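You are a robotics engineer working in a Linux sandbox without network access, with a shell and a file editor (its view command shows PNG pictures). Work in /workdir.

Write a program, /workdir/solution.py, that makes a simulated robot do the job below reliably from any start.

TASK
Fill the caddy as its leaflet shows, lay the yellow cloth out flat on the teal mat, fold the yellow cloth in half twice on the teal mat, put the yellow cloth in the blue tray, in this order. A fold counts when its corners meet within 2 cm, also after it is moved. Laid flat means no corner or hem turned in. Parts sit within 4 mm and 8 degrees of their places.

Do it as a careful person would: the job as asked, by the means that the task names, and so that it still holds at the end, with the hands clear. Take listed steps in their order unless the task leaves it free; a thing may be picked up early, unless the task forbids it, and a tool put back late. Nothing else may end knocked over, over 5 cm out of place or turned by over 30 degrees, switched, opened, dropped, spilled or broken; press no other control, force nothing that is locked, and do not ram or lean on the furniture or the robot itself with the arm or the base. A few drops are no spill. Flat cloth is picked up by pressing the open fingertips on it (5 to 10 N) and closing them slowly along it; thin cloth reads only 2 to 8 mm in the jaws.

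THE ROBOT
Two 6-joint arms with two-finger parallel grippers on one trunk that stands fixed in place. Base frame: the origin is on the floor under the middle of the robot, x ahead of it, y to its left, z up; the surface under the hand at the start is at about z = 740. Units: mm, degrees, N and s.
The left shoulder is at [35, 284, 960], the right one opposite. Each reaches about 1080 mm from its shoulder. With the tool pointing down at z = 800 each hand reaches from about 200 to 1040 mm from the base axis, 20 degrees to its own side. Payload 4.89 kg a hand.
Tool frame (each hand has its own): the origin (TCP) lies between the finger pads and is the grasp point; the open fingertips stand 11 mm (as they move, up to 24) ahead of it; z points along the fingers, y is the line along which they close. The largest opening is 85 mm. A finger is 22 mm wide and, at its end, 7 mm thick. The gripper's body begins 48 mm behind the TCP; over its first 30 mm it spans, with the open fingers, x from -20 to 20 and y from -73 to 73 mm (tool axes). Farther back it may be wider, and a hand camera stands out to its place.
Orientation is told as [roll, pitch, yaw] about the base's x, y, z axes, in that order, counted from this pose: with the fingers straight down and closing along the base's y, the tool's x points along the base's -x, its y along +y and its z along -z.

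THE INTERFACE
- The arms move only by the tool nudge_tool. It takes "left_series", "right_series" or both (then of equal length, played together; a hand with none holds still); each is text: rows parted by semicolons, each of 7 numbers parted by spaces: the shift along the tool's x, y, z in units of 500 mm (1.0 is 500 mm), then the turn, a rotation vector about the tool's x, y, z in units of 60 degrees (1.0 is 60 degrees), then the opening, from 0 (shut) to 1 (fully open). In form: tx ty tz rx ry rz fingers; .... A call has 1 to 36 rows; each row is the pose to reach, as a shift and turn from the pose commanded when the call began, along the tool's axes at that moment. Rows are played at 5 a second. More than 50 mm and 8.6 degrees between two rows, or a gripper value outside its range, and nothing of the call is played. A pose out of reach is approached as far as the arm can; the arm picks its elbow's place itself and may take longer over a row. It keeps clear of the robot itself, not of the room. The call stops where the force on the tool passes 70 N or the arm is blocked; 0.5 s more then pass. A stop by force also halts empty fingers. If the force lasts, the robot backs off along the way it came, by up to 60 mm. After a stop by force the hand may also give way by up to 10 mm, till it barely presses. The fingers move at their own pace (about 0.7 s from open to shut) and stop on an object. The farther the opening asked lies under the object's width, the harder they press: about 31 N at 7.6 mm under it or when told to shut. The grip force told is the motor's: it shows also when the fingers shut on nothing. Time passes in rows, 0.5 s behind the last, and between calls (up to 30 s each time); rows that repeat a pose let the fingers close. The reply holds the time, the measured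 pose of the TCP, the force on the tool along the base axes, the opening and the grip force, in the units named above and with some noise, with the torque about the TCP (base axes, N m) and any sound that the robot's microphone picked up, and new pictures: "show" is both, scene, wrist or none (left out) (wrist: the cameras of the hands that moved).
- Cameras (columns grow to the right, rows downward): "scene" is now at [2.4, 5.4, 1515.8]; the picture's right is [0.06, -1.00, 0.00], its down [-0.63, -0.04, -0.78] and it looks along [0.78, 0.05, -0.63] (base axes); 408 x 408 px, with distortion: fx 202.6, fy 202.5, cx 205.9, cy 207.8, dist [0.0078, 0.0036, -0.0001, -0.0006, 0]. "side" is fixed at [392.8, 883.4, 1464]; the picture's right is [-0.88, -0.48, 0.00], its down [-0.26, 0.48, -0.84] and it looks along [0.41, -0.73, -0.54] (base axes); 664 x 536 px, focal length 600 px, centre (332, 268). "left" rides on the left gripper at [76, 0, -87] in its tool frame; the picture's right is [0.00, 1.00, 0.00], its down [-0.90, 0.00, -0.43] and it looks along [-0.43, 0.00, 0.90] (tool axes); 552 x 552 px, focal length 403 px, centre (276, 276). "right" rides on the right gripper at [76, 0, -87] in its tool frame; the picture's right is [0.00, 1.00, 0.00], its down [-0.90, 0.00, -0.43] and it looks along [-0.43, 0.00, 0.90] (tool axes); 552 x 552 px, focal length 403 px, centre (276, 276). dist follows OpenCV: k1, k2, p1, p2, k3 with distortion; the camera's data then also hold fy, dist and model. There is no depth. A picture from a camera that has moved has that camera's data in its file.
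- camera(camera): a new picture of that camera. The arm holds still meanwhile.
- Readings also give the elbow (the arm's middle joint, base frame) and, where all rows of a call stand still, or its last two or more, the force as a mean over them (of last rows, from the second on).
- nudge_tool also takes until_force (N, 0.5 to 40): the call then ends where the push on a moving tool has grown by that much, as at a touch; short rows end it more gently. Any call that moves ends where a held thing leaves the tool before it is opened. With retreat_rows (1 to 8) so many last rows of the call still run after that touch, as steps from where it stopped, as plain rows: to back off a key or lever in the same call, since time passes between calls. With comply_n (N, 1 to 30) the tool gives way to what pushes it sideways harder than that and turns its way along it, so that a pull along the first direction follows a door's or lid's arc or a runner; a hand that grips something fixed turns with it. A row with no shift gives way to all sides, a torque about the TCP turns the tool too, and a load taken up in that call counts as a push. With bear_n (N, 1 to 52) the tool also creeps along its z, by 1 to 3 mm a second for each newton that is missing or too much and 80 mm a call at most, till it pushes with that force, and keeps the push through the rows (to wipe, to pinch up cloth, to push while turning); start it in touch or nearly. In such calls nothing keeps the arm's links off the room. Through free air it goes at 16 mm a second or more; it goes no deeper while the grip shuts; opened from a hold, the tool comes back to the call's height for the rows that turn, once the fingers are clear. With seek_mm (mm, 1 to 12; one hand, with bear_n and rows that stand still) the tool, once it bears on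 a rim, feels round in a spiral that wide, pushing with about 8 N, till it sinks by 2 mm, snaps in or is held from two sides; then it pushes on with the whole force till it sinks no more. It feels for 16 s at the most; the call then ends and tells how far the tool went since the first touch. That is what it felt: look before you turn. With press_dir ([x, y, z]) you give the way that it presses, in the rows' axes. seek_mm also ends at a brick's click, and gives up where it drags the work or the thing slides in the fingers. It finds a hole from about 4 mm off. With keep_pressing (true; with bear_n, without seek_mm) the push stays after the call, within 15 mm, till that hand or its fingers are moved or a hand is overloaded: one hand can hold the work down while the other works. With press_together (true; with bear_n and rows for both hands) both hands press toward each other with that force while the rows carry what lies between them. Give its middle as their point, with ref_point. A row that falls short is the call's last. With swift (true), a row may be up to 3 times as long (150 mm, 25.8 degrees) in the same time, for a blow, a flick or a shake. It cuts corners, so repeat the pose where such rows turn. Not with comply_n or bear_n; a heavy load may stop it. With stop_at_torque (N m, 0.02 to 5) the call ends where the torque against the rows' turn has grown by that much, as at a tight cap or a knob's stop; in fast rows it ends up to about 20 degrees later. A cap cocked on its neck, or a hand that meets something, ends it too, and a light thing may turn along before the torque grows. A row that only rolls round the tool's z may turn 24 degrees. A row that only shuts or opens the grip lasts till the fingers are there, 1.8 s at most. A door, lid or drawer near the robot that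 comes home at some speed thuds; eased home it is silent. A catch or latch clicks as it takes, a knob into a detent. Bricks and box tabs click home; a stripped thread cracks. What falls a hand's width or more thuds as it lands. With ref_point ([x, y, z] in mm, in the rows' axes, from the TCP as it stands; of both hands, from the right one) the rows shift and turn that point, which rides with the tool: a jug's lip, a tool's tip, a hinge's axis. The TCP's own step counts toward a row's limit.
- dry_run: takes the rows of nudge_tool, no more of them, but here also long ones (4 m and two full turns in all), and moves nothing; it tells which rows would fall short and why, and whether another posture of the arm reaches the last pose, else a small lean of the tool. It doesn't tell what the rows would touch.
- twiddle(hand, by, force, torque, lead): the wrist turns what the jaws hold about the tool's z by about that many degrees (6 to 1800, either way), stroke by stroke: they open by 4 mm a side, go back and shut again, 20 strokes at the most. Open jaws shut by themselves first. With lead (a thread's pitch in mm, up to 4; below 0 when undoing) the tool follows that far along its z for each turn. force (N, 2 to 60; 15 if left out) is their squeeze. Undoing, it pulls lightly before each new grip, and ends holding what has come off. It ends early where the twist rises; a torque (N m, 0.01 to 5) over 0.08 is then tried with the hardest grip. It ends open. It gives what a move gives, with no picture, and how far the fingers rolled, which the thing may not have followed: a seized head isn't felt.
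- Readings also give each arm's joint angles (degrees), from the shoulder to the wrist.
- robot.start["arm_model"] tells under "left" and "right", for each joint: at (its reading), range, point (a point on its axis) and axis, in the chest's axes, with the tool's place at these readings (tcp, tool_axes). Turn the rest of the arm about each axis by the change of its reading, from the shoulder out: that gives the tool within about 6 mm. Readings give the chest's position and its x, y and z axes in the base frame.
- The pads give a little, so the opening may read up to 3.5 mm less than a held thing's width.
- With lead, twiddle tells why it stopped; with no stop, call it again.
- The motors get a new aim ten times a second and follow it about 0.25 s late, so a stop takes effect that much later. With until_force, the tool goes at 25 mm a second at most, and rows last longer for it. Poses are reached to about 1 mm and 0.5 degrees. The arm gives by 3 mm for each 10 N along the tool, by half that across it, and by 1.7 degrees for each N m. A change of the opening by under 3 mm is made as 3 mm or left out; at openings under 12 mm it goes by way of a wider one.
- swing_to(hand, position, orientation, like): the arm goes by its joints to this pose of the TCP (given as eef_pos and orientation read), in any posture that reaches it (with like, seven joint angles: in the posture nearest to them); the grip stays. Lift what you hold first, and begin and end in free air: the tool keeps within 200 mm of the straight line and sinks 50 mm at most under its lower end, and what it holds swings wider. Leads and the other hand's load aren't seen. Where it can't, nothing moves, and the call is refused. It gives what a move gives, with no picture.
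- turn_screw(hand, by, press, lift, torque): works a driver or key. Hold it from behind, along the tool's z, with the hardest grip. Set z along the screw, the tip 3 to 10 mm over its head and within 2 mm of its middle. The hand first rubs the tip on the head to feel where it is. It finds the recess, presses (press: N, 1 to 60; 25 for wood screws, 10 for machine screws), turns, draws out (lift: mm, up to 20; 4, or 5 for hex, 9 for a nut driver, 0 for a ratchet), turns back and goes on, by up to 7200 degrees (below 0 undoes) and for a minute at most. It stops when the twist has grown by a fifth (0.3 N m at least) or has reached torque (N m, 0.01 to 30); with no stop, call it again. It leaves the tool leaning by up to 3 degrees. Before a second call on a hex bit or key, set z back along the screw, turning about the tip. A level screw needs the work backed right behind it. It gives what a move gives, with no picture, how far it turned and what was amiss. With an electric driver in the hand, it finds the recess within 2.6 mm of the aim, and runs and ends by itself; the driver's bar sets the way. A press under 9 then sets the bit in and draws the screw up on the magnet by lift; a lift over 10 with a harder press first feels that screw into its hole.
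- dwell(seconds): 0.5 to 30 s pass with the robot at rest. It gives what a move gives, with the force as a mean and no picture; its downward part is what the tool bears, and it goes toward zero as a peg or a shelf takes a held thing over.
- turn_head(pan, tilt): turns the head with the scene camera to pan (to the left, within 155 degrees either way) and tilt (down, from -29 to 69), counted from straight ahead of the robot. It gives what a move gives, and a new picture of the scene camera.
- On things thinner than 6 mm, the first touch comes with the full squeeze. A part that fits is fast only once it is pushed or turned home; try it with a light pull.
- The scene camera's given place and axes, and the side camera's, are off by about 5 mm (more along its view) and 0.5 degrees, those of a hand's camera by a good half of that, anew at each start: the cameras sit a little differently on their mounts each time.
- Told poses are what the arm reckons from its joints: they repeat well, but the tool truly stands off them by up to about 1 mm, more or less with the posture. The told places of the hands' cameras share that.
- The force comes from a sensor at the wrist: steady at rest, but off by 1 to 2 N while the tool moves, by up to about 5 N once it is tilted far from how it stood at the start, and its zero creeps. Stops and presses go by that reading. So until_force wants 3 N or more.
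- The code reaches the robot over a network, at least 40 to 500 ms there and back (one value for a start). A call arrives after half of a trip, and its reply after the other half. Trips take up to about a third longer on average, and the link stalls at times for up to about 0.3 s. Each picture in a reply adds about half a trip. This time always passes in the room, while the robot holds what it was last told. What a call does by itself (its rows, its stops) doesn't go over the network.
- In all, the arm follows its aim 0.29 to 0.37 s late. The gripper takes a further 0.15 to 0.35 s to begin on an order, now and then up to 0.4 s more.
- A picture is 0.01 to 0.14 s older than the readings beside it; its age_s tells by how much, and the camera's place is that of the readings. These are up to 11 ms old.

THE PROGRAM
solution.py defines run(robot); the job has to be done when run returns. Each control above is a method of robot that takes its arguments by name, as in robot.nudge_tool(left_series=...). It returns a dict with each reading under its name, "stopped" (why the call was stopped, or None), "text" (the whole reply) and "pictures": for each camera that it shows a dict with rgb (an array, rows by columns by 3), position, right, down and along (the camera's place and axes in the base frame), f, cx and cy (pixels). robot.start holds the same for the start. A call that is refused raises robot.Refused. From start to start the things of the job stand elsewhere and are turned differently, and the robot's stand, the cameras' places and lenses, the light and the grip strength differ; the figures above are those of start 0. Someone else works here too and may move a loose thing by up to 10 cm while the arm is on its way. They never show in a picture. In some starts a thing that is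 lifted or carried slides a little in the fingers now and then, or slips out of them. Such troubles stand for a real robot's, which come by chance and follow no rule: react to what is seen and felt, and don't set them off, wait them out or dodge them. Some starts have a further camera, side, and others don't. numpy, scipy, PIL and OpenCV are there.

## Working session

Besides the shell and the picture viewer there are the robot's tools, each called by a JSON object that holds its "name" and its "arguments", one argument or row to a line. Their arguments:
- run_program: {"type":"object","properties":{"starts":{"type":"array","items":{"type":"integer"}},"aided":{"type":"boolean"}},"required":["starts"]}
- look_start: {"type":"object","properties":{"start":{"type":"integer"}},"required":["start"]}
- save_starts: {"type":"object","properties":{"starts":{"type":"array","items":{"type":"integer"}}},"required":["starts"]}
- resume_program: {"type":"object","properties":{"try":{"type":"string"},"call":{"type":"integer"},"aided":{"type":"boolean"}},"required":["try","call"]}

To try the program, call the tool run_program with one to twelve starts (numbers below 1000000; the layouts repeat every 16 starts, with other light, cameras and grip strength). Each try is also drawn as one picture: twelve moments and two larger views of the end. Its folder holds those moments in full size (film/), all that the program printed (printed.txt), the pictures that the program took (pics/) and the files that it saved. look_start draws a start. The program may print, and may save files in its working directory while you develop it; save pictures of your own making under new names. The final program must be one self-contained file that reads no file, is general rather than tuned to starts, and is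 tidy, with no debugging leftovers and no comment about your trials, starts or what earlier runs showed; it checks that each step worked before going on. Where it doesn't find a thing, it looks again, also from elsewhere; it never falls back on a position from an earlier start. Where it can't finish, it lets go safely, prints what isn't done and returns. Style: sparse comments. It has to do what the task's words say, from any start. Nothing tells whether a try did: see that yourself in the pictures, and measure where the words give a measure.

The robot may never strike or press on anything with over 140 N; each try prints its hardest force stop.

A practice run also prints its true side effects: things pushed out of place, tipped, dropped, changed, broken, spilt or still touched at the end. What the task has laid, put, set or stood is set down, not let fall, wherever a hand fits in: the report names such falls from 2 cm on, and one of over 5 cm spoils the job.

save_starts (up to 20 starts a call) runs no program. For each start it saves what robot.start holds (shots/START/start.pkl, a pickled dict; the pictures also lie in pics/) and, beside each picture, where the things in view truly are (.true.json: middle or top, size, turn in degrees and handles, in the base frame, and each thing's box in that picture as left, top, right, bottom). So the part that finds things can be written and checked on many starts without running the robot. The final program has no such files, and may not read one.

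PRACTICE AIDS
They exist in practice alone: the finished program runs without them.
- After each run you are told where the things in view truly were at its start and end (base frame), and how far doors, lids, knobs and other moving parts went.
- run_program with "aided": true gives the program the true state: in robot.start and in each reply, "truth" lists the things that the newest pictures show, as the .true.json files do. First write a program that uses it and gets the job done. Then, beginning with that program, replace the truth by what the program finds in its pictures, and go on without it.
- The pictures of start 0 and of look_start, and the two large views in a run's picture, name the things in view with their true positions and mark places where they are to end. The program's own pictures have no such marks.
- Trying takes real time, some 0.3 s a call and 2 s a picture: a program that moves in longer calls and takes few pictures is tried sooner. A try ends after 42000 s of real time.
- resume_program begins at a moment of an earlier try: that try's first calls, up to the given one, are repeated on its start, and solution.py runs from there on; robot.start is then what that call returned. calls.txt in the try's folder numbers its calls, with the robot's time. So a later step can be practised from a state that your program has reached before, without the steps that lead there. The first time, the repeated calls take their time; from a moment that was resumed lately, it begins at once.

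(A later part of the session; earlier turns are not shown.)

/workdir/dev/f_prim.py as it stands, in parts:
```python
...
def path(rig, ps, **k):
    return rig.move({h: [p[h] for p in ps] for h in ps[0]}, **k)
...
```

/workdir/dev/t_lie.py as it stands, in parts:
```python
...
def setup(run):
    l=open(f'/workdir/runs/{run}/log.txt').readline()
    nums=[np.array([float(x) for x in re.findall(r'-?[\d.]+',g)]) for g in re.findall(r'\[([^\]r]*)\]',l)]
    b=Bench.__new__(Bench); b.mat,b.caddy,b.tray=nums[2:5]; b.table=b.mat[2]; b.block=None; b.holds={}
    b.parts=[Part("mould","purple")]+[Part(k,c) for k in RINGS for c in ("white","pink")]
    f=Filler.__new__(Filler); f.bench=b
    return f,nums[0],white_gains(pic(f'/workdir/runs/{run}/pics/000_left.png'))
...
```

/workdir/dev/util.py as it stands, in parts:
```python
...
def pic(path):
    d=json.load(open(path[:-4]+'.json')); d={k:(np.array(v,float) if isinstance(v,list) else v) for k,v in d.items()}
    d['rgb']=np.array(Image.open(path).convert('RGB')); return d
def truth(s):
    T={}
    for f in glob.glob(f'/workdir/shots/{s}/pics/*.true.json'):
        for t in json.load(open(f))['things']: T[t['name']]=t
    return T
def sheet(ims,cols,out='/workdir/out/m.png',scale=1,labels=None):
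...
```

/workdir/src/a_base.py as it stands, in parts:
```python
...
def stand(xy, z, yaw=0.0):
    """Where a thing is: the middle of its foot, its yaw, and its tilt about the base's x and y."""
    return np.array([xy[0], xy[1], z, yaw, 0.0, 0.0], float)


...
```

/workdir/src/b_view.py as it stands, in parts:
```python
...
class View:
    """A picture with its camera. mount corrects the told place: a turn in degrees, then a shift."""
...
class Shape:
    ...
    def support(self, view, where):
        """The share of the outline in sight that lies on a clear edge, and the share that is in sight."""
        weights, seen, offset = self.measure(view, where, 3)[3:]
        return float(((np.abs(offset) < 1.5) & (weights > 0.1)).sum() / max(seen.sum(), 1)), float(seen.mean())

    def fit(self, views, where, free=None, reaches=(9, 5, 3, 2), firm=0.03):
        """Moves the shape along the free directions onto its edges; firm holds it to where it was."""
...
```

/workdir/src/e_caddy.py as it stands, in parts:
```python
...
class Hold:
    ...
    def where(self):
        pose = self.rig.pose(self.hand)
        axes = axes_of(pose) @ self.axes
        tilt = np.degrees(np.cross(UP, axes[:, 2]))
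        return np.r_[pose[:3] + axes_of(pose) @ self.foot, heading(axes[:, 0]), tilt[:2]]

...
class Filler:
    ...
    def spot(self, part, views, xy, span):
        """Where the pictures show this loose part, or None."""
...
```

```bash
cd /workdir && sed -n 1,14p runs/052_start6/log.txt | cut -c1-160; sed -n 30,40p runs/052_start6/log.txt | cut -c1-160; python3 - <<'E'
import json
for l in open('runs/052_start6/truth.jsonl'):
    d=json.loads(l)
    if 45<=d['n']<=101 and d.get('truth'):
        print(d['n'], d['cam'], [(t['name'][:14],t['centre']) for t in d['truth'] if ('cup' in t['name'] or 'white' in t['name'] and 'pot' in t['name'])])
E
```

```text
[24 60s 43r] {'left': [0 , 0.5, -0 , -0.5, 1.3, 1.2], 'right': [-0 , 0 , -0.3, -1.6, 0.3, -5.2]} [819.9 200 739.8 0.1 0 0 ] [905.7 603.5 739.8 263.8 0 0 ] [729.
[29 68s 51r] seen [0.5 0.3 0 0 ] | 
[32 77s 57r] gripped 42.3 11.8 None | 
[33 79s 59r] lifted 42.0 11.2 None | 
[35 84s 65r] carried 42.0 11.1 | 
[35 84s 65r] hold 1.0 [0.1 -0.2 0 0 0 0 ] | 
[37 88s 68r] down [-0.7 0.1 -0.2] [-0.2 0.1 1.2] | 
[39 92s 72r] CROWDED white cup [934.4 246.5] [873.4 244.1 741.8 279.8] | 
[39 92s 72r] bring white cup left False 0 0 350 [934.4 246.5 741.8 0 ] | 
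[41 93s 74r] seen [-0.8 0 0 0 ] | 
[44 101s 79r] gripped 42.0 11.9 None | 
[45 103s 81r] lifted 42.0 11.8 None | 
[47 106s 86r] carried 42.0 11.7 | 
[47 106s 86r] hold 0.85 [0.3 -0.1 0 0 0 0 ] | 
[74 163s 139r] lifted 41.7 23.7 None | 
[76 168s 146r] carried 41.7 23.6 | 
[76 168s 146r] hold 1.0 [0.8 0.3 0 0 0 0 ] | 
[76 168s 146r] caddy [-0.3 0.1 0 -0 ] [1 1] | 
[78 173s 150r] down [0.3 0.3 0.3] [-0.4 -0.1 0.6] | 
[81 177s 153r] confirm True [0.3 0 0 0 ] | 
[85 189s 161r] found pink pot False [906.1 111.5 741.8 0 ] | 
[85 189s 161r] truth [906.0, 110.0, 762.0], 0, -49.0) | 
[85 189s 162r] bring pink pot left True 0 350 414 [906.1 111.5 741.8 0 ] | 
[87 192s 164r] seen [0.1 -0 0 0 ] | 
[90 200s 169r] gripped 42.0 23.8 None | 
47 {'left': [634.6, 183.8, 915.5]} [('pink silicone ', [783.0, 276.0, 773.0]), ('white silicone', [709.0, 169.0, 797.0]), ('white mica pot', [723.0, 63.0, 762.0])]
53 {'left': [891.0, 145.6, 906.1]} [('pink silicone ', [783.0, 276.0, 773.0]), ('white silicone', [710.0, 169.0, 773.0]), ('white mica pot', [723.0, 63.0, 762.0])]
59 {'left': [848.1, 517.3, 887.6]} [('pink silicone ', [783.0, 276.0, 773.0]), ('white silicone', [710.0, 169.0, 773.0]), ('white mica pot', [723.0, 63.0, 762.0])]
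64 {'left': [848.9, 507.8, 920.6]} [('pink silicone ', [783.0, 276.0, 773.0]), ('white silicone', [710.0, 169.0, 773.0]), ('white mica pot', [723.0, 63.0, 762.0])]
66 {'left': [566.2, 90.5, 836.5]} [('pink silicone ', [783.0, 276.0, 773.0]), ('white silicone', [710.0, 169.0, 773.0]), ('white mica pot', [723.0, 63.0, 762.0])]
68 {'left': [616.2, 99.6, 1076.1]} [('pink silicone ', [783.0, 276.0, 773.0]), ('white silicone', [710.0, 169.0, 773.0]), ('white mica pot', [723.0, 63.0, 762.0])]
70 {'left': [651.7, 90.2, 927.9]} [('pink silicone ', [783.0, 276.0, 773.0]), ('white silicone', [710.0, 169.0, 773.0]), ('white mica pot', [723.0, 63.0, 762.0])]
76 {'left': [801.8, 463.0, 911.2]} [('pink silicone ', [783.0, 276.0, 773.0]), ('white silicone', [857.0, 469.0, 765.0]), ('white mica pot', [848.0, 523.0, 806.0])]
81 {'left': [802.3, 461.9, 942.8]} [('pink silicone ', [783.0, 276.0, 773.0]), ('white silicone', [857.0, 469.0, 765.0]), ('white mica pot', [850.0, 522.0, 772.0])]
83 {'left': [934.7, 267.3, 837.8]} [('pink silicone ', [783.0, 276.0, 773.0]), ('white silicone', [857.0, 469.0, 765.0]), ('white mica pot', [850.0, 522.0, 772.0])]
85 {'left': [795.9, 133.0, 1076.1]} [('pink silicone ', [783.0, 276.0, 773.0]), ('white silicone', [857.0, 469.0, 765.0]), ('white mica pot', [850.0, 522.0, 772.0])]
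87 {'left': [830.8, 125.6, 927.2]} [('pink silicone ', [783.0, 276.0, 773.0]), ('white silicone', [857.0, 469.0, 765.0]), ('white mica pot', [850.0, 522.0, 772.0])]
93 {'left': [820.7, 633.8, 911.3]} [('pink silicone ', [783.0, 276.0, 773.0]), ('white silicone', [857.0, 469.0, 765.0]), ('white mica pot', [850.0, 522.0, 772.0])]
98 {'left': [823.4, 632.6, 943.5]} [('pink silicone ', [783.0, 276.0, 773.0]), ('white silicone', [857.0, 469.0, 765.0]), ('white mica pot', [850.0, 522.0, 772.0])]
100 {'left': [758.0, 91.9, 947.2]} [('pink silicone ', [783.0, 276.0, 773.0]), ('white silicone', [857.0, 469.0, 765.0]), ('white mica pot', [850.0, 522.0, 772.0])]
```

View /workdir/runs/052_start6/film.png

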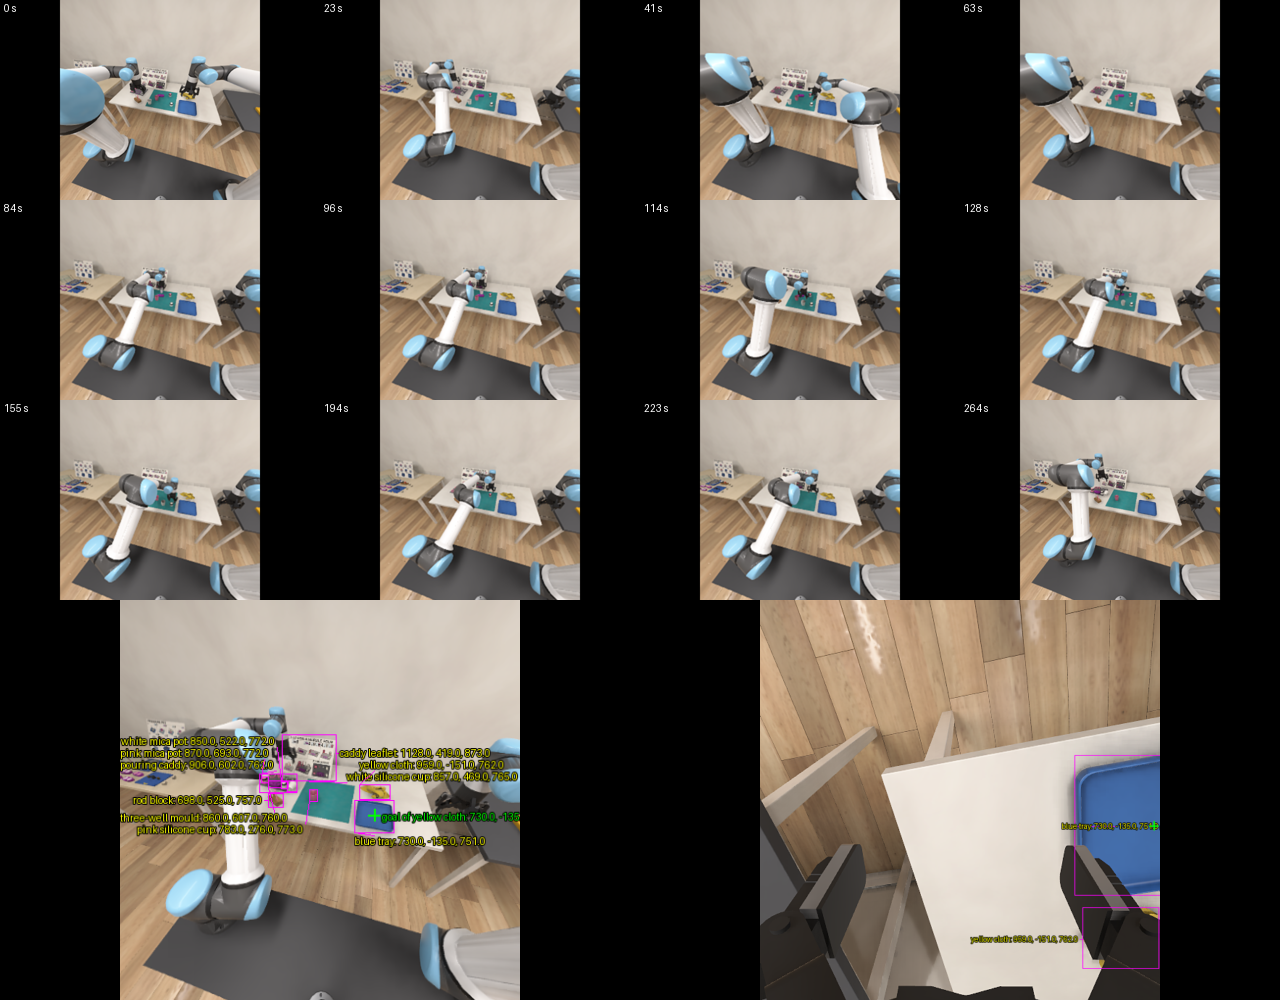

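```bash
cd /workdir && cat dev/util.py | head -70; cat dev/t_neg.py | head -40; ls runs/052_start6/pics | grep png | tr '\n' ' '
```

```text
import json,glob,numpy as np,cv2
from PIL import Image
def pic(path):
    d=json.load(open(path[:-4]+'.json')); d={k:(np.array(v,float) if isinstance(v,list) else v) for k,v in d.items()}
    d['rgb']=np.array(Image.open(path).convert('RGB')); return d
def truth(s):
    T={}
    for f in glob.glob(f'/workdir/shots/{s}/pics/*.true.json'):
        for t in json.load(open(f))['things']: T[t['name']]=t
    return T
def sheet(ims,cols,out='/workdir/out/m.png',scale=1,labels=None):
    ims=[np.array(Image.open(i).convert('RGB')) if isinstance(i,str) else i for i in ims]
    ims=[np.dstack([i]*3) if i.ndim==2 else i for i in ims]
    ims=[cv2.resize(np.ascontiguousarray(i).astype(np.uint8),None,fx=scale,fy=scale,interpolation=cv2.INTER_AREA if scale<1 else cv2.INTER_CUBIC) for i in ims]
    h=max(i.shape[0] for i in ims);w=max(i.shape[1] for i in ims)
    S=np.zeros((h*((len(ims)-1)//cols+1),w*cols,3),np.uint8)
    for k,i in enumerate(ims):
        if labels: cv2.putText(i,str(labels[k]),(4,16),0,.5,(255,0,0),2)
        S[k//cols*h:k//cols*h+i.shape[0],k%cols*w:k%cols*w+i.shape[1]]=i
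    Image.fromarray(S).save(out)
def load():
    ns={}
    for f in sorted(glob.glob('/workdir/src/[a-z]_*.py')): exec(compile(open(f).read(),f,'exec'),ns)
    return ns
def draw(view,pts,im=None,col=(0,255,0),k=1):
    if im is None: im=cv2.resize(view.rgb.astype(np.uint8),None,fx=k,fy=k,interpolation=cv2.INTER_CUBIC)
    for u,v in view.project(pts):
        if abs(u)<1e4 and abs(v)<1e4: cv2.circle(im,(int(((u+.5)*k-.5)*16),int(((v+.5)*k-.5)*16)),16,col,-1,cv2.LINE_AA,4)
    return im
from t_lie import *
import random; random.seed(int(sys.argv[1])); hits=0; n=0
for run in sys.argv[2:]:
    f,m,g=setup(run); a=sorted(glob.glob(f'/workdir/runs/{run}/pics/*_left.png'))[1:]
    R=[r for r in map(json.loads,open(f'/workdir/runs/{run}/truth.jsonl')) if r['name']=='camera' and 'left' in r['cam']]; known={}
    for path,r in zip(a,R):
        known.update({t['name']:t for t in r.get('truth',[])})
        if r['cam']['left'][2]<1000 or random.random()<.5 or any(t.get('tilt',0)>20 and 'cloth' not in k and 'leaflet' not in k for k,t in known.items()): continue
        v=View(pic(path),g,m,85)
        for p in f.bench.parts:
            t=next((t for k,t in known.items() if p.kind in k and 'block' not in k and (k.startswith(p.colour) or p.kind=='mould')),None); p.where=t and stand(t['centre'],742,t['yaw'])
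        if 'rod block' in known: f.bench.block=stand(known['rod block']['centre'],740,known['rod block']['yaw'])
        for p in f.bench.parts[1:]:
            w=f.spot_fallen(p,v,aim(v,740)); n+=1
            if w is not None: hits+=1; print(run,path[-12:],p.name,w[:4],p.where is not None and p.where[:2],round(N['last'][1][0],2))
print(hits,'of',n)
000_left.png 000_right.png 000_scene.png 000_side.png 004_left.png 006_left.png 009_left.png 011_left.png 015_left.png 019_right.png 022_right.png 026_right.png 029_right.png 031_right.png 035_left.png 038_left.png 046_left.png 053_left.png 062_left.png 069_left.png 077_left.png 083_left.png 086_left.png 088_left.png 090_left.png 098_left.png 103_left.png 106_left.png 108_left.png 110_left.png 118_left.png 123_left.png 126_left.png 128_left.png 130_left.png 133_left.png 135_left.png 137_left.png 139_left.png 142_left.png 144_left.png 146_left.png 148_left.png 
```

```bash
cd /workdir && cat src/b_view.py
```

```text
# ---------------------------------------------------------------- the gripper's shape

WIDE = 85.0
CAMERA = np.array([76.0, 0.0, -87.0])
CAMERA_TILT = 25.5
CAMERA_AXES = turn([0, 1, 0], -CAMERA_TILT) @ spin(90.0)


def tip_ahead(gap):
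    """How far the fingertips stand ahead of the TCP."""
    return 24.4 - 57 * (1 - np.sqrt(1 - ((gap / 2 - 5) / 58.5) ** 2))


def gripper_blocks(gap):
    """Corner points, in tool axes, of the convex pieces of the fingers and the body."""
    tip, face = tip_ahead(gap), gap / 2
    pad = [(11, face, tip), (11, face + 7, tip), (11, face, tip - 38), (11, face + 14, tip - 38)]
    link = [(14, face - 1, tip - 39), (14, face + 16, tip - 30), (19, face + 27, tip - 56),
            (19, 0.45 * face + 54, -80), (19, 5, -90)]
    body = [(20, -2, -50), (20, 30, -50), (34, -2, -84), (20, 36, -84)]
    return [np.array([(x * sx, y * sy, z) for x, y, z in piece for sx in (-1, 1)], float)
            for piece in (pad, link, body) for sy in (-1, 1)]


# ---------------------------------------------------------------- pictures

HUES = {"teal": (178, 18, 0.35), "blue": (215, 16, 0.4), "purple": (296, 22, 0.4),
        "pink": (344, 18, 0.22), "wood": (31, 13, 0.38)}


def ramp(value, low, high):
    return np.clip((value - low) / (high - low), 0.0, 1.0)


def white_gains(picture):
    """Gains that turn the table top a neutral light grey."""
    pixels = np.asarray(picture["rgb"], float).reshape(-1, 3)
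    plain = pixels[(np.ptp(pixels, axis=1) < 0.2 * pixels.max(1)) & (pixels.max(1) > 125)]
    return 200.0 / np.median(plain, 0) if len(plain) > 500 else np.ones(3)


class View:
    """A picture with its camera. mount corrects the told place: a turn in degrees, then a shift."""

    def __init__(self, picture, gains=(1, 1, 1), mount=None, gap=None):
        self.rgb = np.asarray(picture["rgb"], np.float32) * np.asarray(gains, np.float32)
        u, _, v = np.linalg.svd(np.column_stack([picture[k] for k in ("right", "down", "along")]))
        self.told_axes, self.told_place = u @ v, np.array(picture["position"], float)
        self.focal = np.array([picture["f"], picture.get("fy", picture["f"])])
        self.centre = np.array([picture["cx"], picture["cy"]]) - 0.5
        self.remount(np.zeros(6) if mount is None else mount)
        self.smooth = cv2.GaussianBlur(self.rgb, (0, 0), 0.8)
        self.clear = np.ones(self.rgb.shape[:2], np.float32)
        self.maps = {}
        if gap is not None:
            for block in gripper_blocks(gap):
                pixels = self.project((block - CAMERA) @ CAMERA_AXES @ self.told_axes.T + self.told_place)
                cv2.fillConvexPoly(self.clear, cv2.convexHull(pixels.astype(np.int32)), 0)
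            self.clear = cv2.erode(self.clear, np.ones((25, 25) if mount is None else (9, 9)))

    def remount(self, mount):
        self.place = self.told_place + self.told_axes @ mount[3:]
        self.axes = self.told_axes @ Rotation.from_rotvec(mount[:3], degrees=True).as_matrix()

    def project(self, points):
        local = (np.asarray(points, float) - self.place) @ self.axes
        return local[..., :2] / np.maximum(local[..., 2:], 1.0) * self.focal + self.centre

    def sample(self, image, pixels):
        grid = np.clip(np.asarray(pixels, np.float32), -1e4, 1e4)
        if grid.ndim == 2:
            return self.sample(image, grid[None])[0]
        return cv2.remap(image, grid, None, cv2.INTER_LINEAR)

    def colour(self, name):
        """How much each pixel is of this colour, from 0 to 1."""
        if not self.maps:
            hue, saturation, value = cv2.split(cv2.cvtColor(self.smooth / 255, cv2.COLOR_RGB2HSV))
            for key, (middle, width, least) in HUES.items():
                self.maps[key] = (ramp(np.abs(wrap(hue - middle)), width + 4, width - 4)
                                  * ramp(saturation, least - 0.06, least + 0.06) * ramp(value, 0.1, 0.18))
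            red, green, blue = cv2.split(self.smooth)
            self.maps["yellow"] = (ramp((np.minimum(red, green) - blue) / (red + green + blue + 30), 0.07, 0.13)
                                   * ramp(green / (red + 1), 0.66, 0.72))
            plain = ramp(saturation, 0.26, 0.18)
            self.maps["white"] = plain * ramp(value, 0.52, 0.64)
            self.maps["pale"] = ramp(saturation, 0.34, 0.22) * ramp(value, 0.2, 0.3)
            self.maps["grey"] = plain * ramp(value, 0.6, 0.5)
            self.maps["shade"] = self.maps["pale"] * ramp(value, 0.72, 0.55)
            self.maps["black"] = ramp(value, 0.36, 0.27) * ramp(saturation, 0.6, 0.4)
            slope = np.hypot(*np.gradient(cv2.GaussianBlur(self.smooth[..., :2].mean(2), (0, 0), 0.8)))
            self.maps["edge"] = ramp(cv2.dilate(slope, np.ones((3, 3))), 1.5, 6.0)
        return self.maps[name]

    def shows(self, name, points):
        """The mean of a colour over those of the points that are in sight, and their share."""
        pixels = self.project(points)
        seen = self.sample(self.clear, pixels) > 0.9
        return float(self.sample(self.colour(name), pixels)[seen].mean()) if seen.any() else 0.0, seen.mean()


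# ---------------------------------------------------------------- fitting known shapes

X, Y, Z, YAW, TILT_X, TILT_Y = np.eye(6)


def outline(points, change, foot=None):
    """An edge, anticlockwise from above, with the colour change to its outer side and the foot of its wall."""
    along = np.roll(points, -1, 0) - np.roll(points, 1, 0)
    along /= np.linalg.norm(along, axis=1, keepdims=True)
    return np.hstack([points, points if foot is None else foot, along, np.tile(unit(change), (len(points), 1))])


def facing(edge, angle, within):
    """The stretch of an edge that lies toward this angle from the thing's middle."""
    return edge[np.abs(wrap(np.degrees(np.arctan2(edge[:, 1], edge[:, 0])) - angle)) <= within]


class Shape:
    """A thing's looks: patches (colour, weight, points at one height) to find it by, outlines to measure it by."""

    def __init__(self, patches, outlines, period=None, cell=2.0):
        self.patches, self.cell = patches, cell
        self.top, self.foot, self.along, self.change = np.hsplit(np.vstack(outlines), 4)
        self.yaws = np.arange(0.0, period, 5.0) if period else [0.0]
        self.free = [X, Y, YAW] if period else [X, Y]

    def candidates(self, views, centre, span, allowed=None, count=3):
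        """The places where the patches match best, each with a score of up to 1."""
        cell = self.cell
        margin = int(max(np.linalg.norm(p[:, :2], axis=1).max() for _, _, p in self.patches) / cell) + 2
        steps = np.arange(-int(span / cell) - margin, int(span / cell) + margin + 1) * cell
        ground = np.stack(np.meshgrid(centre[0] + steps, centre[1] + steps), -1)
        layers = []
        for name, weight, points in self.patches:
            places = np.dstack([ground, np.full(ground.shape[:2], centre[2] + points[0, 2])])
            pixels = [view.project(places) for view in views]
            total = sum(v.sample(v.colour(name) * v.clear, p) for v, p in zip(views, pixels))
            seen = sum(v.sample(v.clear, p) for v, p in zip(views, pixels))
            layers.append((weight * (total + 0.003) / (seen + 0.01)).astype(np.float32))
        ground = ground[margin:-margin, margin:-margin]
        best, best_yaw = np.full(ground.shape[:2], -9.0), np.zeros(ground.shape[:2])
        for yaw in self.yaws:
            score = 0.0
            for layer, (_, _, points) in zip(layers, self.patches):
                kernel = np.zeros((2 * margin + 1,) * 2, np.float32)
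                spots = np.rint((points @ spin(yaw).T)[:, :2] / cell).astype(int) + margin
                np.add.at(kernel, (spots[:, 1], spots[:, 0]), 1 / len(spots))
                score = score + cv2.matchTemplate(layer, kernel, cv2.TM_CCORR)
            best_yaw[score > best] = yaw
            best = np.maximum(best, score)
        if allowed is not None:
            best[~allowed(ground)] = -9.0
        for _ in range(count):
            k = np.unravel_index(np.argmax(best), best.shape)
            yield stand(ground[k], centre[2], best_yaw[k]), best[k] / sum(w for _, w, _ in self.patches if w > 0)
            best[np.linalg.norm(ground - ground[k], axis=2) < 6 * cell] = -9.0

    def measure(self, view, where, reach):
        """Finds each outline point's edge in the picture, at most reach pixels from where it is expected."""
        top = view.project(placed(self.top, where))
        along = view.project(placed(self.top + self.along, where)) - top
        normals = along[:, ::-1] * [-1, 1] / np.maximum(np.linalg.norm(along, axis=1, keepdims=True), 1e-6)
        wall_seen = ((view.project(placed(self.foot, where)) - top) * normals).sum(1) > 0
        points = np.where(wall_seen[:, None], self.foot, self.top)
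        pixels = view.project(placed(points, where))
        steps = np.arange(-reach - 1, reach + 1.1, 0.5)
        lines = pixels[:, None] + steps[:, None] * normals[:, None]
        colours = view.sample(view.smooth, lines)
        rise = colours[:, 2:] - colours[:, :-2]
        slope = np.where(self.change.any(1)[:, None], np.einsum("nkc,nc->nk", rise, self.change),
                         np.linalg.norm(rise, axis=2))
        peaks = (slope[:, 1:-1] >= slope[:, :-2]) & (slope[:, 1:-1] > slope[:, 2:])
        k = np.argmax(slope[:, 1:-1] * peaks * (1 - 0.5 * (steps[2:-2] / reach) ** 2), 1) + 1
        n = np.arange(len(k))
        before, peak, after = slope[n, k - 1], slope[n, k], slope[n, k + 1]
        offset = steps[k + 1] + 0.25 * np.clip((before - after) / np.minimum(before - 2 * peak + after, -1e-6), -1, 1)
        seen = view.sample(view.clear, lines).min(1) > 0.9
        weights = seen * peaks[n, k - 1] * ramp(peak, 3.0, 25.0)
        return points, pixels + offset[:, None] * normals, normals, weights, seen, offset

    @staticmethod
    def errors(view, where, measured):
        points, spots, normals, weights = measured[:4]
        return ((view.project(placed(points, where)) - spots) * normals).sum(1) * np.sqrt(weights)

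    def support(self, view, where):
        """The share of the outline in sight that lies on a clear edge, and the share that is in sight."""
        weights, seen, offset = self.measure(view, where, 3)[3:]
        return float(((np.abs(offset) < 1.5) & (weights > 0.1)).sum() / max(seen.sum(), 1)), float(seen.mean())

    def fit(self, views, where, free=None, reaches=(9, 5, 3, 2), firm=0.03):
        """Moves the shape along the free directions onto its edges; firm holds it to where it was."""
        free = np.array(self.free if free is None else free)
        step = np.zeros(len(free))
        for reach in reaches:
            measured = [self.measure(view, where + step @ free, reach) for view in views]

            def errors(x):
                e = np.concatenate([self.errors(v, where + x @ free, m) for v, m in zip(views, measured)]) * 4 / reach
                return np.r_[np.sign(e) * np.sqrt(np.log1p(e * e)) * reach / 4, firm * x]

            step = least_squares(errors, step, ftol=1e-4).x
        return where + step @ free

    def calibrate(self, views, where, height_doubt):
        """How a hand's camera sits on its mount, from several views of this thing; also where the thing is."""
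        doubt = np.array([0.4, 0.4, 0.4, 3.0, 3.0, 3.0, height_doubt])
        measured = [self.measure(v, self.fit([v], where, [X, Y, Z, YAW], (14, 9, 5, 3)), 3) for v in views]

        def errors(x):
            for view in views:
                view.remount(x[:6])
            own = [self.errors(view, stand(x[6:8], x[8], x[9]), m) for view, m in zip(views, measured)]
            return np.concatenate(own + [2.0 * np.r_[x[:6], x[8] - where[2]] / doubt])

        x = least_squares(errors, np.r_[np.zeros(6), where[:4]], loss="soft_l1", f_scale=1.5).x
        errors(x)
        return x[:6], stand(x[6:8], x[8], x[9])


# ---------------------------------------------------------------- the things of the job

DARKER, LIGHTER, ANY = (-1, -1, -1), (1, 1, 1), (0, 0, 0)
MAT_SIDE, MAT_HEIGHT, TRAY_SIDE, TRAY_FLOOR, TRAY_RIM, CADDY_FLOOR = 380.0, 2.0, 220.0, 4.0, 22.0, 12.0
SIDES = {"pink": -1, "white": 1}
RINGS = {"pot": (86.0, -47.0, 20.5, 24.9, 21.0), "cup": (78.0, 42.0, 23.3, 27.7, 24.0), "rod": (24.0, 50.0, 4.9, 9.3, 44.0)}
MOULD_SEAT = (0.0, -47.0)
# length, radius at the foot, radius at the top
ROUND = {"pot": (41.0, 20.0, 21.0), "cup": (62.0, 22.0, 27.8), "rod": (110.0, 4.5, 4.5)}


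def ring_points(colour):
    return np.vstack([circle((inner + outer) / 2, 22, 30, (SIDES[colour] * x, y))
                      for x, y, inner, outer, _ in (RINGS["pot"], RINGS["cup"])])


def well(x, size=1.0):
    a = np.arange(30) * 2 * np.pi / 30
    return np.c_[x + size * 13 * np.cos(a) * (1 + 0.19 * np.sin(a)), size * (16 * np.sin(a) - 0.5), np.full(30, 16.0)]


def pot_shape(colour):
    return Shape([(colour, 1.0, disc(0, 13, 41)), ("black", 1.0, disc(17, 19, 41)), ("black", -1.0, disc(0, 13, 41))],
                 [outline(circle(15.1, 41, 48), DARKER)])


def cup_shape(colour):
    inside = [("pink", 2.0, disc(0, 25, 62)), ("pink", -0.5, disc(32, 35, 62))] if colour == "pink" else [
        ("pale", 1.0, disc(0, 25, 62)), ("shade", 0.5, disc(0, 22, 62)), ("black", -1.0, disc(10, 25, 62)),
        ("shade", -0.3, disc(32, 35, 62))]
    return Shape(inside + [("edge", 1.0, circle(27, 62, 60)), ("edge", -0.4, circle(20, 62, 40))],
                 [outline(circle(27.8, 62, 64), ANY, circle(22.0, 0.5, 64)),
                  outline(circle(26.2, 62, 64), LIGHTER)])


def lying_shape(kind, colour, eye=0.0):
    """A round part on its side, with its top toward +x, seen from eye degrees toward +y."""
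    length, foot, top = ROUND[kind]

    def skin(share, angle):
        share, a = np.broadcast_arrays(share, np.radians(eye + angle))
        radius = foot + share * (top - foot)
        return np.c_[(share - 0.5) * length, (radius - 0.5) * np.sin(a), radius + (radius - 0.5) * np.cos(a)]

    along, around = np.linspace(0, 1, 20), np.linspace(-55, 55, 13)
    change = ANY if kind == "pot" else (-1, 1, 0) if colour == "pink" else DARKER
    edges = [outline(skin(along, -90), change), outline(skin(1, around), change, skin(1, 180 - around)),
             outline(skin(1 - along, 90), change), outline(skin(0, -around), change, skin(0, 180 + around))]
    edges = np.vstack([edge[1:-1] for edge in edges])
    rim, body = np.c_[edges[:, :2], np.full(len(edges), top)], sheet_of(length - 8, 1.4 * foot, top)
    patches = [("edge", 1.0, rim), ("teal", -1.0, body)]
    if kind == "pot":
        patches += [("black", 1.0, body[body[:, 0] > 11]), ("black", -1.0, body[body[:, 0] < 6])]
    else:
        patches += [("pink" if colour == "pink" else "white", 1.0, body),
                    ("edge", -0.5, body if kind == "cup" else rim * (1, 3, 1))]
    return Shape(patches, [edges], period=180 if kind == "rod" else 360)


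MAT = Shape([("teal", 1.0, sheet_of(360, 360, 0)), ("teal", 1.0, rectangle(366, 366, 0, 30)),
             ("teal", -1.0, rectangle(396, 396, 0, 30))],
            [outline(rectangle(MAT_SIDE, MAT_SIDE, MAT_HEIGHT, 40, 0.02), (1, 0.3, 0.3))], period=90, cell=5.0)
TRAY = Shape([("blue", 1.0, sheet_of(200, 200, TRAY_RIM)), ("blue", 1.0, rectangle(208, 208, TRAY_RIM, 20)),
              ("blue", -1.0, rectangle(244, 244, TRAY_RIM, 20))],
             [outline(rectangle(TRAY_SIDE, TRAY_SIDE, TRAY_RIM - 1, 20, 0.1), (1, 0.3, -0.8),
                      rectangle(TRAY_SIDE - 2, TRAY_SIDE - 2, 1, 20, 0.1))], period=90, cell=4.0)
CADDY = Shape([("grey", 1.0, rectangle(218, 158, CADDY_FLOOR, 20)), ("grey", 1.0, sheet_of(200, 20, CADDY_FLOOR)),
               ("grey", -1.0, rectangle(250, 190, CADDY_FLOOR, 20)), ("pink", 1.0, ring_points("pink")),
               ("white", 0.5, ring_points("white")), ("purple", 1.0, oblong(109, 53, 14, centre=MOULD_SEAT))],
              [outline(circle(r, z, 36 if r > 10 else 16, (side * x, y)), change) for side in (-1, 1)
               for x, y, inner, outer, z in RINGS.values() for r, change in ((inner, LIGHTER), (outer, DARKER))],
              period=360, cell=2.5)
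BLOCK = Shape([("wood", 1.0, sheet_of(92, 42, 35)), ("wood", -0.7, rectangle(116, 66, 35, 14))],
              [outline(rectangle(100, 50, 35, 20, 0.06), (0, 0.5, 1), rectangle(100, 50, 0, 20, 0.06))], period=180)
MOULD = Shape([("purple", 1.0, sheet_of(90, 36, 16)), ("purple", -0.7, oblong(116, 61, 16))],
              [outline(oblong(100.5, 45.2, 16, 72), (-1, 1, -0.2), oblong(102, 47, 1, 72))], period=180)
WELLS = [Shape([], [outline(well(x, size), (1, 0, 1)) for x in (-31, 0, 31)]) for size in (1.0, 1.05, 1.1)]


def by_wells(view, where):
    """How well the mould's shell-shaped wells fit the picture about here, and where and which way round they put it."""
    found = []
    for shape, way, along in itertools.product(WELLS, (0, 180), (0, -5, 5)):
        start = where + way * YAW + np.r_[along * toward(where[3]), 0, 0, 0, 0]
        fitted = shape.fit([view], start, [X, Y, YAW], (5, 3, 2), firm=0.3)
        weights, seen, offset = shape.measure(view, fitted, 3)[3:]
        astray = offset * norm(view.place - where[:3]) / view.focal[0]
        found.append(((weights * np.exp(-(astray / 0.6) ** 2)).sum() / max(seen.sum(), 1), fitted))
    return max(found, key=lambda pair: pair[0])


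def held_shape(kind, gap):
    """A part as the hand's camera sees it from the part's -x side."""
    if kind == "mould":
        rim = outline(oblong(101.7, 45.2, 15, 240), ANY, oblong(103.4, 47, 0, 240))
        edges = [outline(well(x) - 0.5 * UP, (1, 0, 1)) for x in (-31, 0, 31)] + [facing(rim, a, 12) for a in (0, 180)]
    elif kind == "pot":
        edges = [outline(circle(15.1, 41, 40), DARKER), facing(outline(circle(21, 29.5, 60), LIGHTER), 180, 60),
                 facing(outline(circle(20, 0, 90), DARKER), 180, 50)]
    elif kind == "cup":
        squeezed = np.array([1.0, 1 - 0.015 * max(55 - gap, 0), 1.0])
        edges = [facing(outline(circle(26.3, 62, 90) * squeezed, LIGHTER), 180, 36),
                 facing(outline(circle(21.7, 0, 120) * squeezed, DARKER), 180, 44)]
    else:
        side = np.outer(np.arange(0, 30, 3), UP)
        edges = [facing(outline(circle(4.3, 0, 48), DARKER), 180, 50),
                 outline(side[::-1] + (0, 4.5, 0), DARKER)[1:-1], outline(side - (0, 4.5, 0), DARKER)[1:-1]]
    return Shape([], edges)


def ring_shape(kind):
    """The side of a ring that a part above it leaves in sight."""
    _, _, inner, outer, top = RINGS[kind]
    within, top = (180 if kind == "rod" else 70), top - CADDY_FLOOR
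    return Shape([], [facing(outline(circle(inner, top, 72), LIGHTER), 180, within),
                      facing(outline(circle(outer, top, 72), DARKER), 180, within)])
```

```bash
cd /workdir && cat dev/t_lie.py | head -40; python3 - <<'E'
import sys; sys.path.insert(0,'dev')
from util import *
sheet([f'runs/052_start6/pics/{n}_left.png' for n in ('086','088','090')],3,scale=0.75,labels=['86','88','90'])
E
```

```text
import sys,json,pickle,re,time; sys.path.insert(0,'/workdir/dev')
from util import *
N=load(); globals().update(N); N['note']=lambda *a,**k: N.__setitem__('last',a)
np.set_printoptions(precision=1,suppress=True,linewidth=200)
def setup(run):
    l=open(f'/workdir/runs/{run}/log.txt').readline()
    nums=[np.array([float(x) for x in re.findall(r'-?[\d.]+',g)]) for g in re.findall(r'\[([^\]r]*)\]',l)]
    b=Bench.__new__(Bench); b.mat,b.caddy,b.tray=nums[2:5]; b.table=b.mat[2]; b.block=None; b.holds={}
    b.parts=[Part("mould","purple")]+[Part(k,c) for k in RINGS for c in ("white","pink")]
    f=Filler.__new__(Filler); f.bench=b
    return f,nums[0],white_gains(pic(f'/workdir/runs/{run}/pics/000_left.png'))
def aim(v,z): return (v.place+v.axes[:,2]*(z-v.place[2])/v.axes[2,2])[:2]
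if __name__=='__main__':
    ims=[]
    for run,ks in (('047_start37',('115','117','122','124')),('047_start41',('147','149','151','153'))):
        f,m,g=setup(run)
        for k in ks:
            v=View(pic(f'/workdir/runs/{run}/pics/{k}_left.png'),g,m,85); p=f.bench.parts[4]; t=time.time()
            sh=lying_shape('cup','pink'); c=list(sh.candidates([v],at(aim(v,740),740),220,lambda g:f.open_ground(p,g)))
            w=f.spot_fallen(p,v,aim(v,740)); print(run,k,[round(float(s),2) for _,s in c],w,round(time.time()-t,1),round(N['last'][1][0],2))
            ims.append(draw(v,placed(sh.top,c[0][0] if w is None else w)))
    sheet(ims,4,scale=.55)
```

View /workdir/out/m.png

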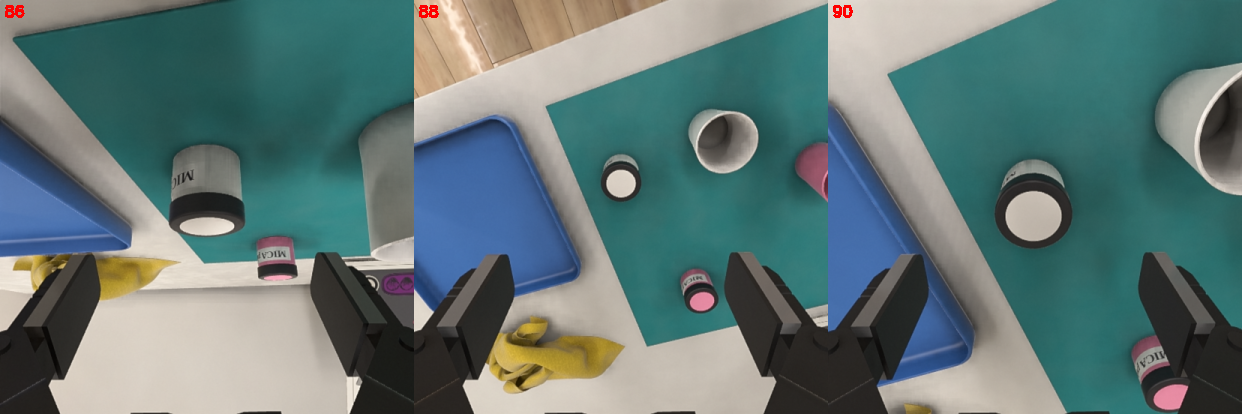

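```bash
cd /workdir/dev && cat > t_ref.py <<'E'
from t_lie import *
f,m,g=setup('052_start6')
P={p.name:p for p in f.bench.parts}
for k in ('086','088','090'):
    v=View(pic(f'/workdir/runs/052_start6/pics/{k}_left.png'),g,m,85)
    for n,xy in (('white cup',(710,169)),('pink cup',(783,276)),('white pot',(723,63)),('pink pot',(906,110))):
        P[n].where=stand(xy,741.8)
    for n in ('white cup','pink cup','white pot','pink pot'):
        p=P[n]; w=f.spot(p,[v],p.where[:2],115); fit=p.shape.fit([v],p.where,reaches=(5,3,2))
        print(k,n,None if w is None else (w[:2],np.round(p.shape.support(v,w),2)),'at belief',fit[:2],np.round(p.shape.support(v,fit),2))
E
python3 t_ref.py
```

```text
086 white cup (array([837.2,  43.6]), array([0.6, 1. ])) at belief [709.6 170.4] [0.7 0.4]
086 pink cup None at belief [783. 276.] [0. 0.]
086 white pot None at belief [725.4  64.5] [1. 1.]
086 pink pot None at belief [904.9 112.6] [1. 1.]
088 white cup (array([709.4, 170.6]), array([1., 1.])) at belief [709.5 170.6] [1. 1.]
088 pink cup None at belief [782.  279.1] [1.  0.3]
088 white pot (array([724.2,  65. ]), array([1., 1.])) at belief [724.2  65. ] [1. 1.]
088 pink pot (array([906.7, 113.1]), array([1., 1.])) at belief [906.7 113.1] [1. 1.]
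090 white cup None at belief [709.1 170.4] [1.  0.4]
090 pink cup None at belief [783. 276.] [0. 0.]
090 white pot (array([723.9,  64.8]), array([1., 1.])) at belief [723.8  64.8] [1. 1.]
090 pink pot None at belief [906. 110.] [0. 0.]
```

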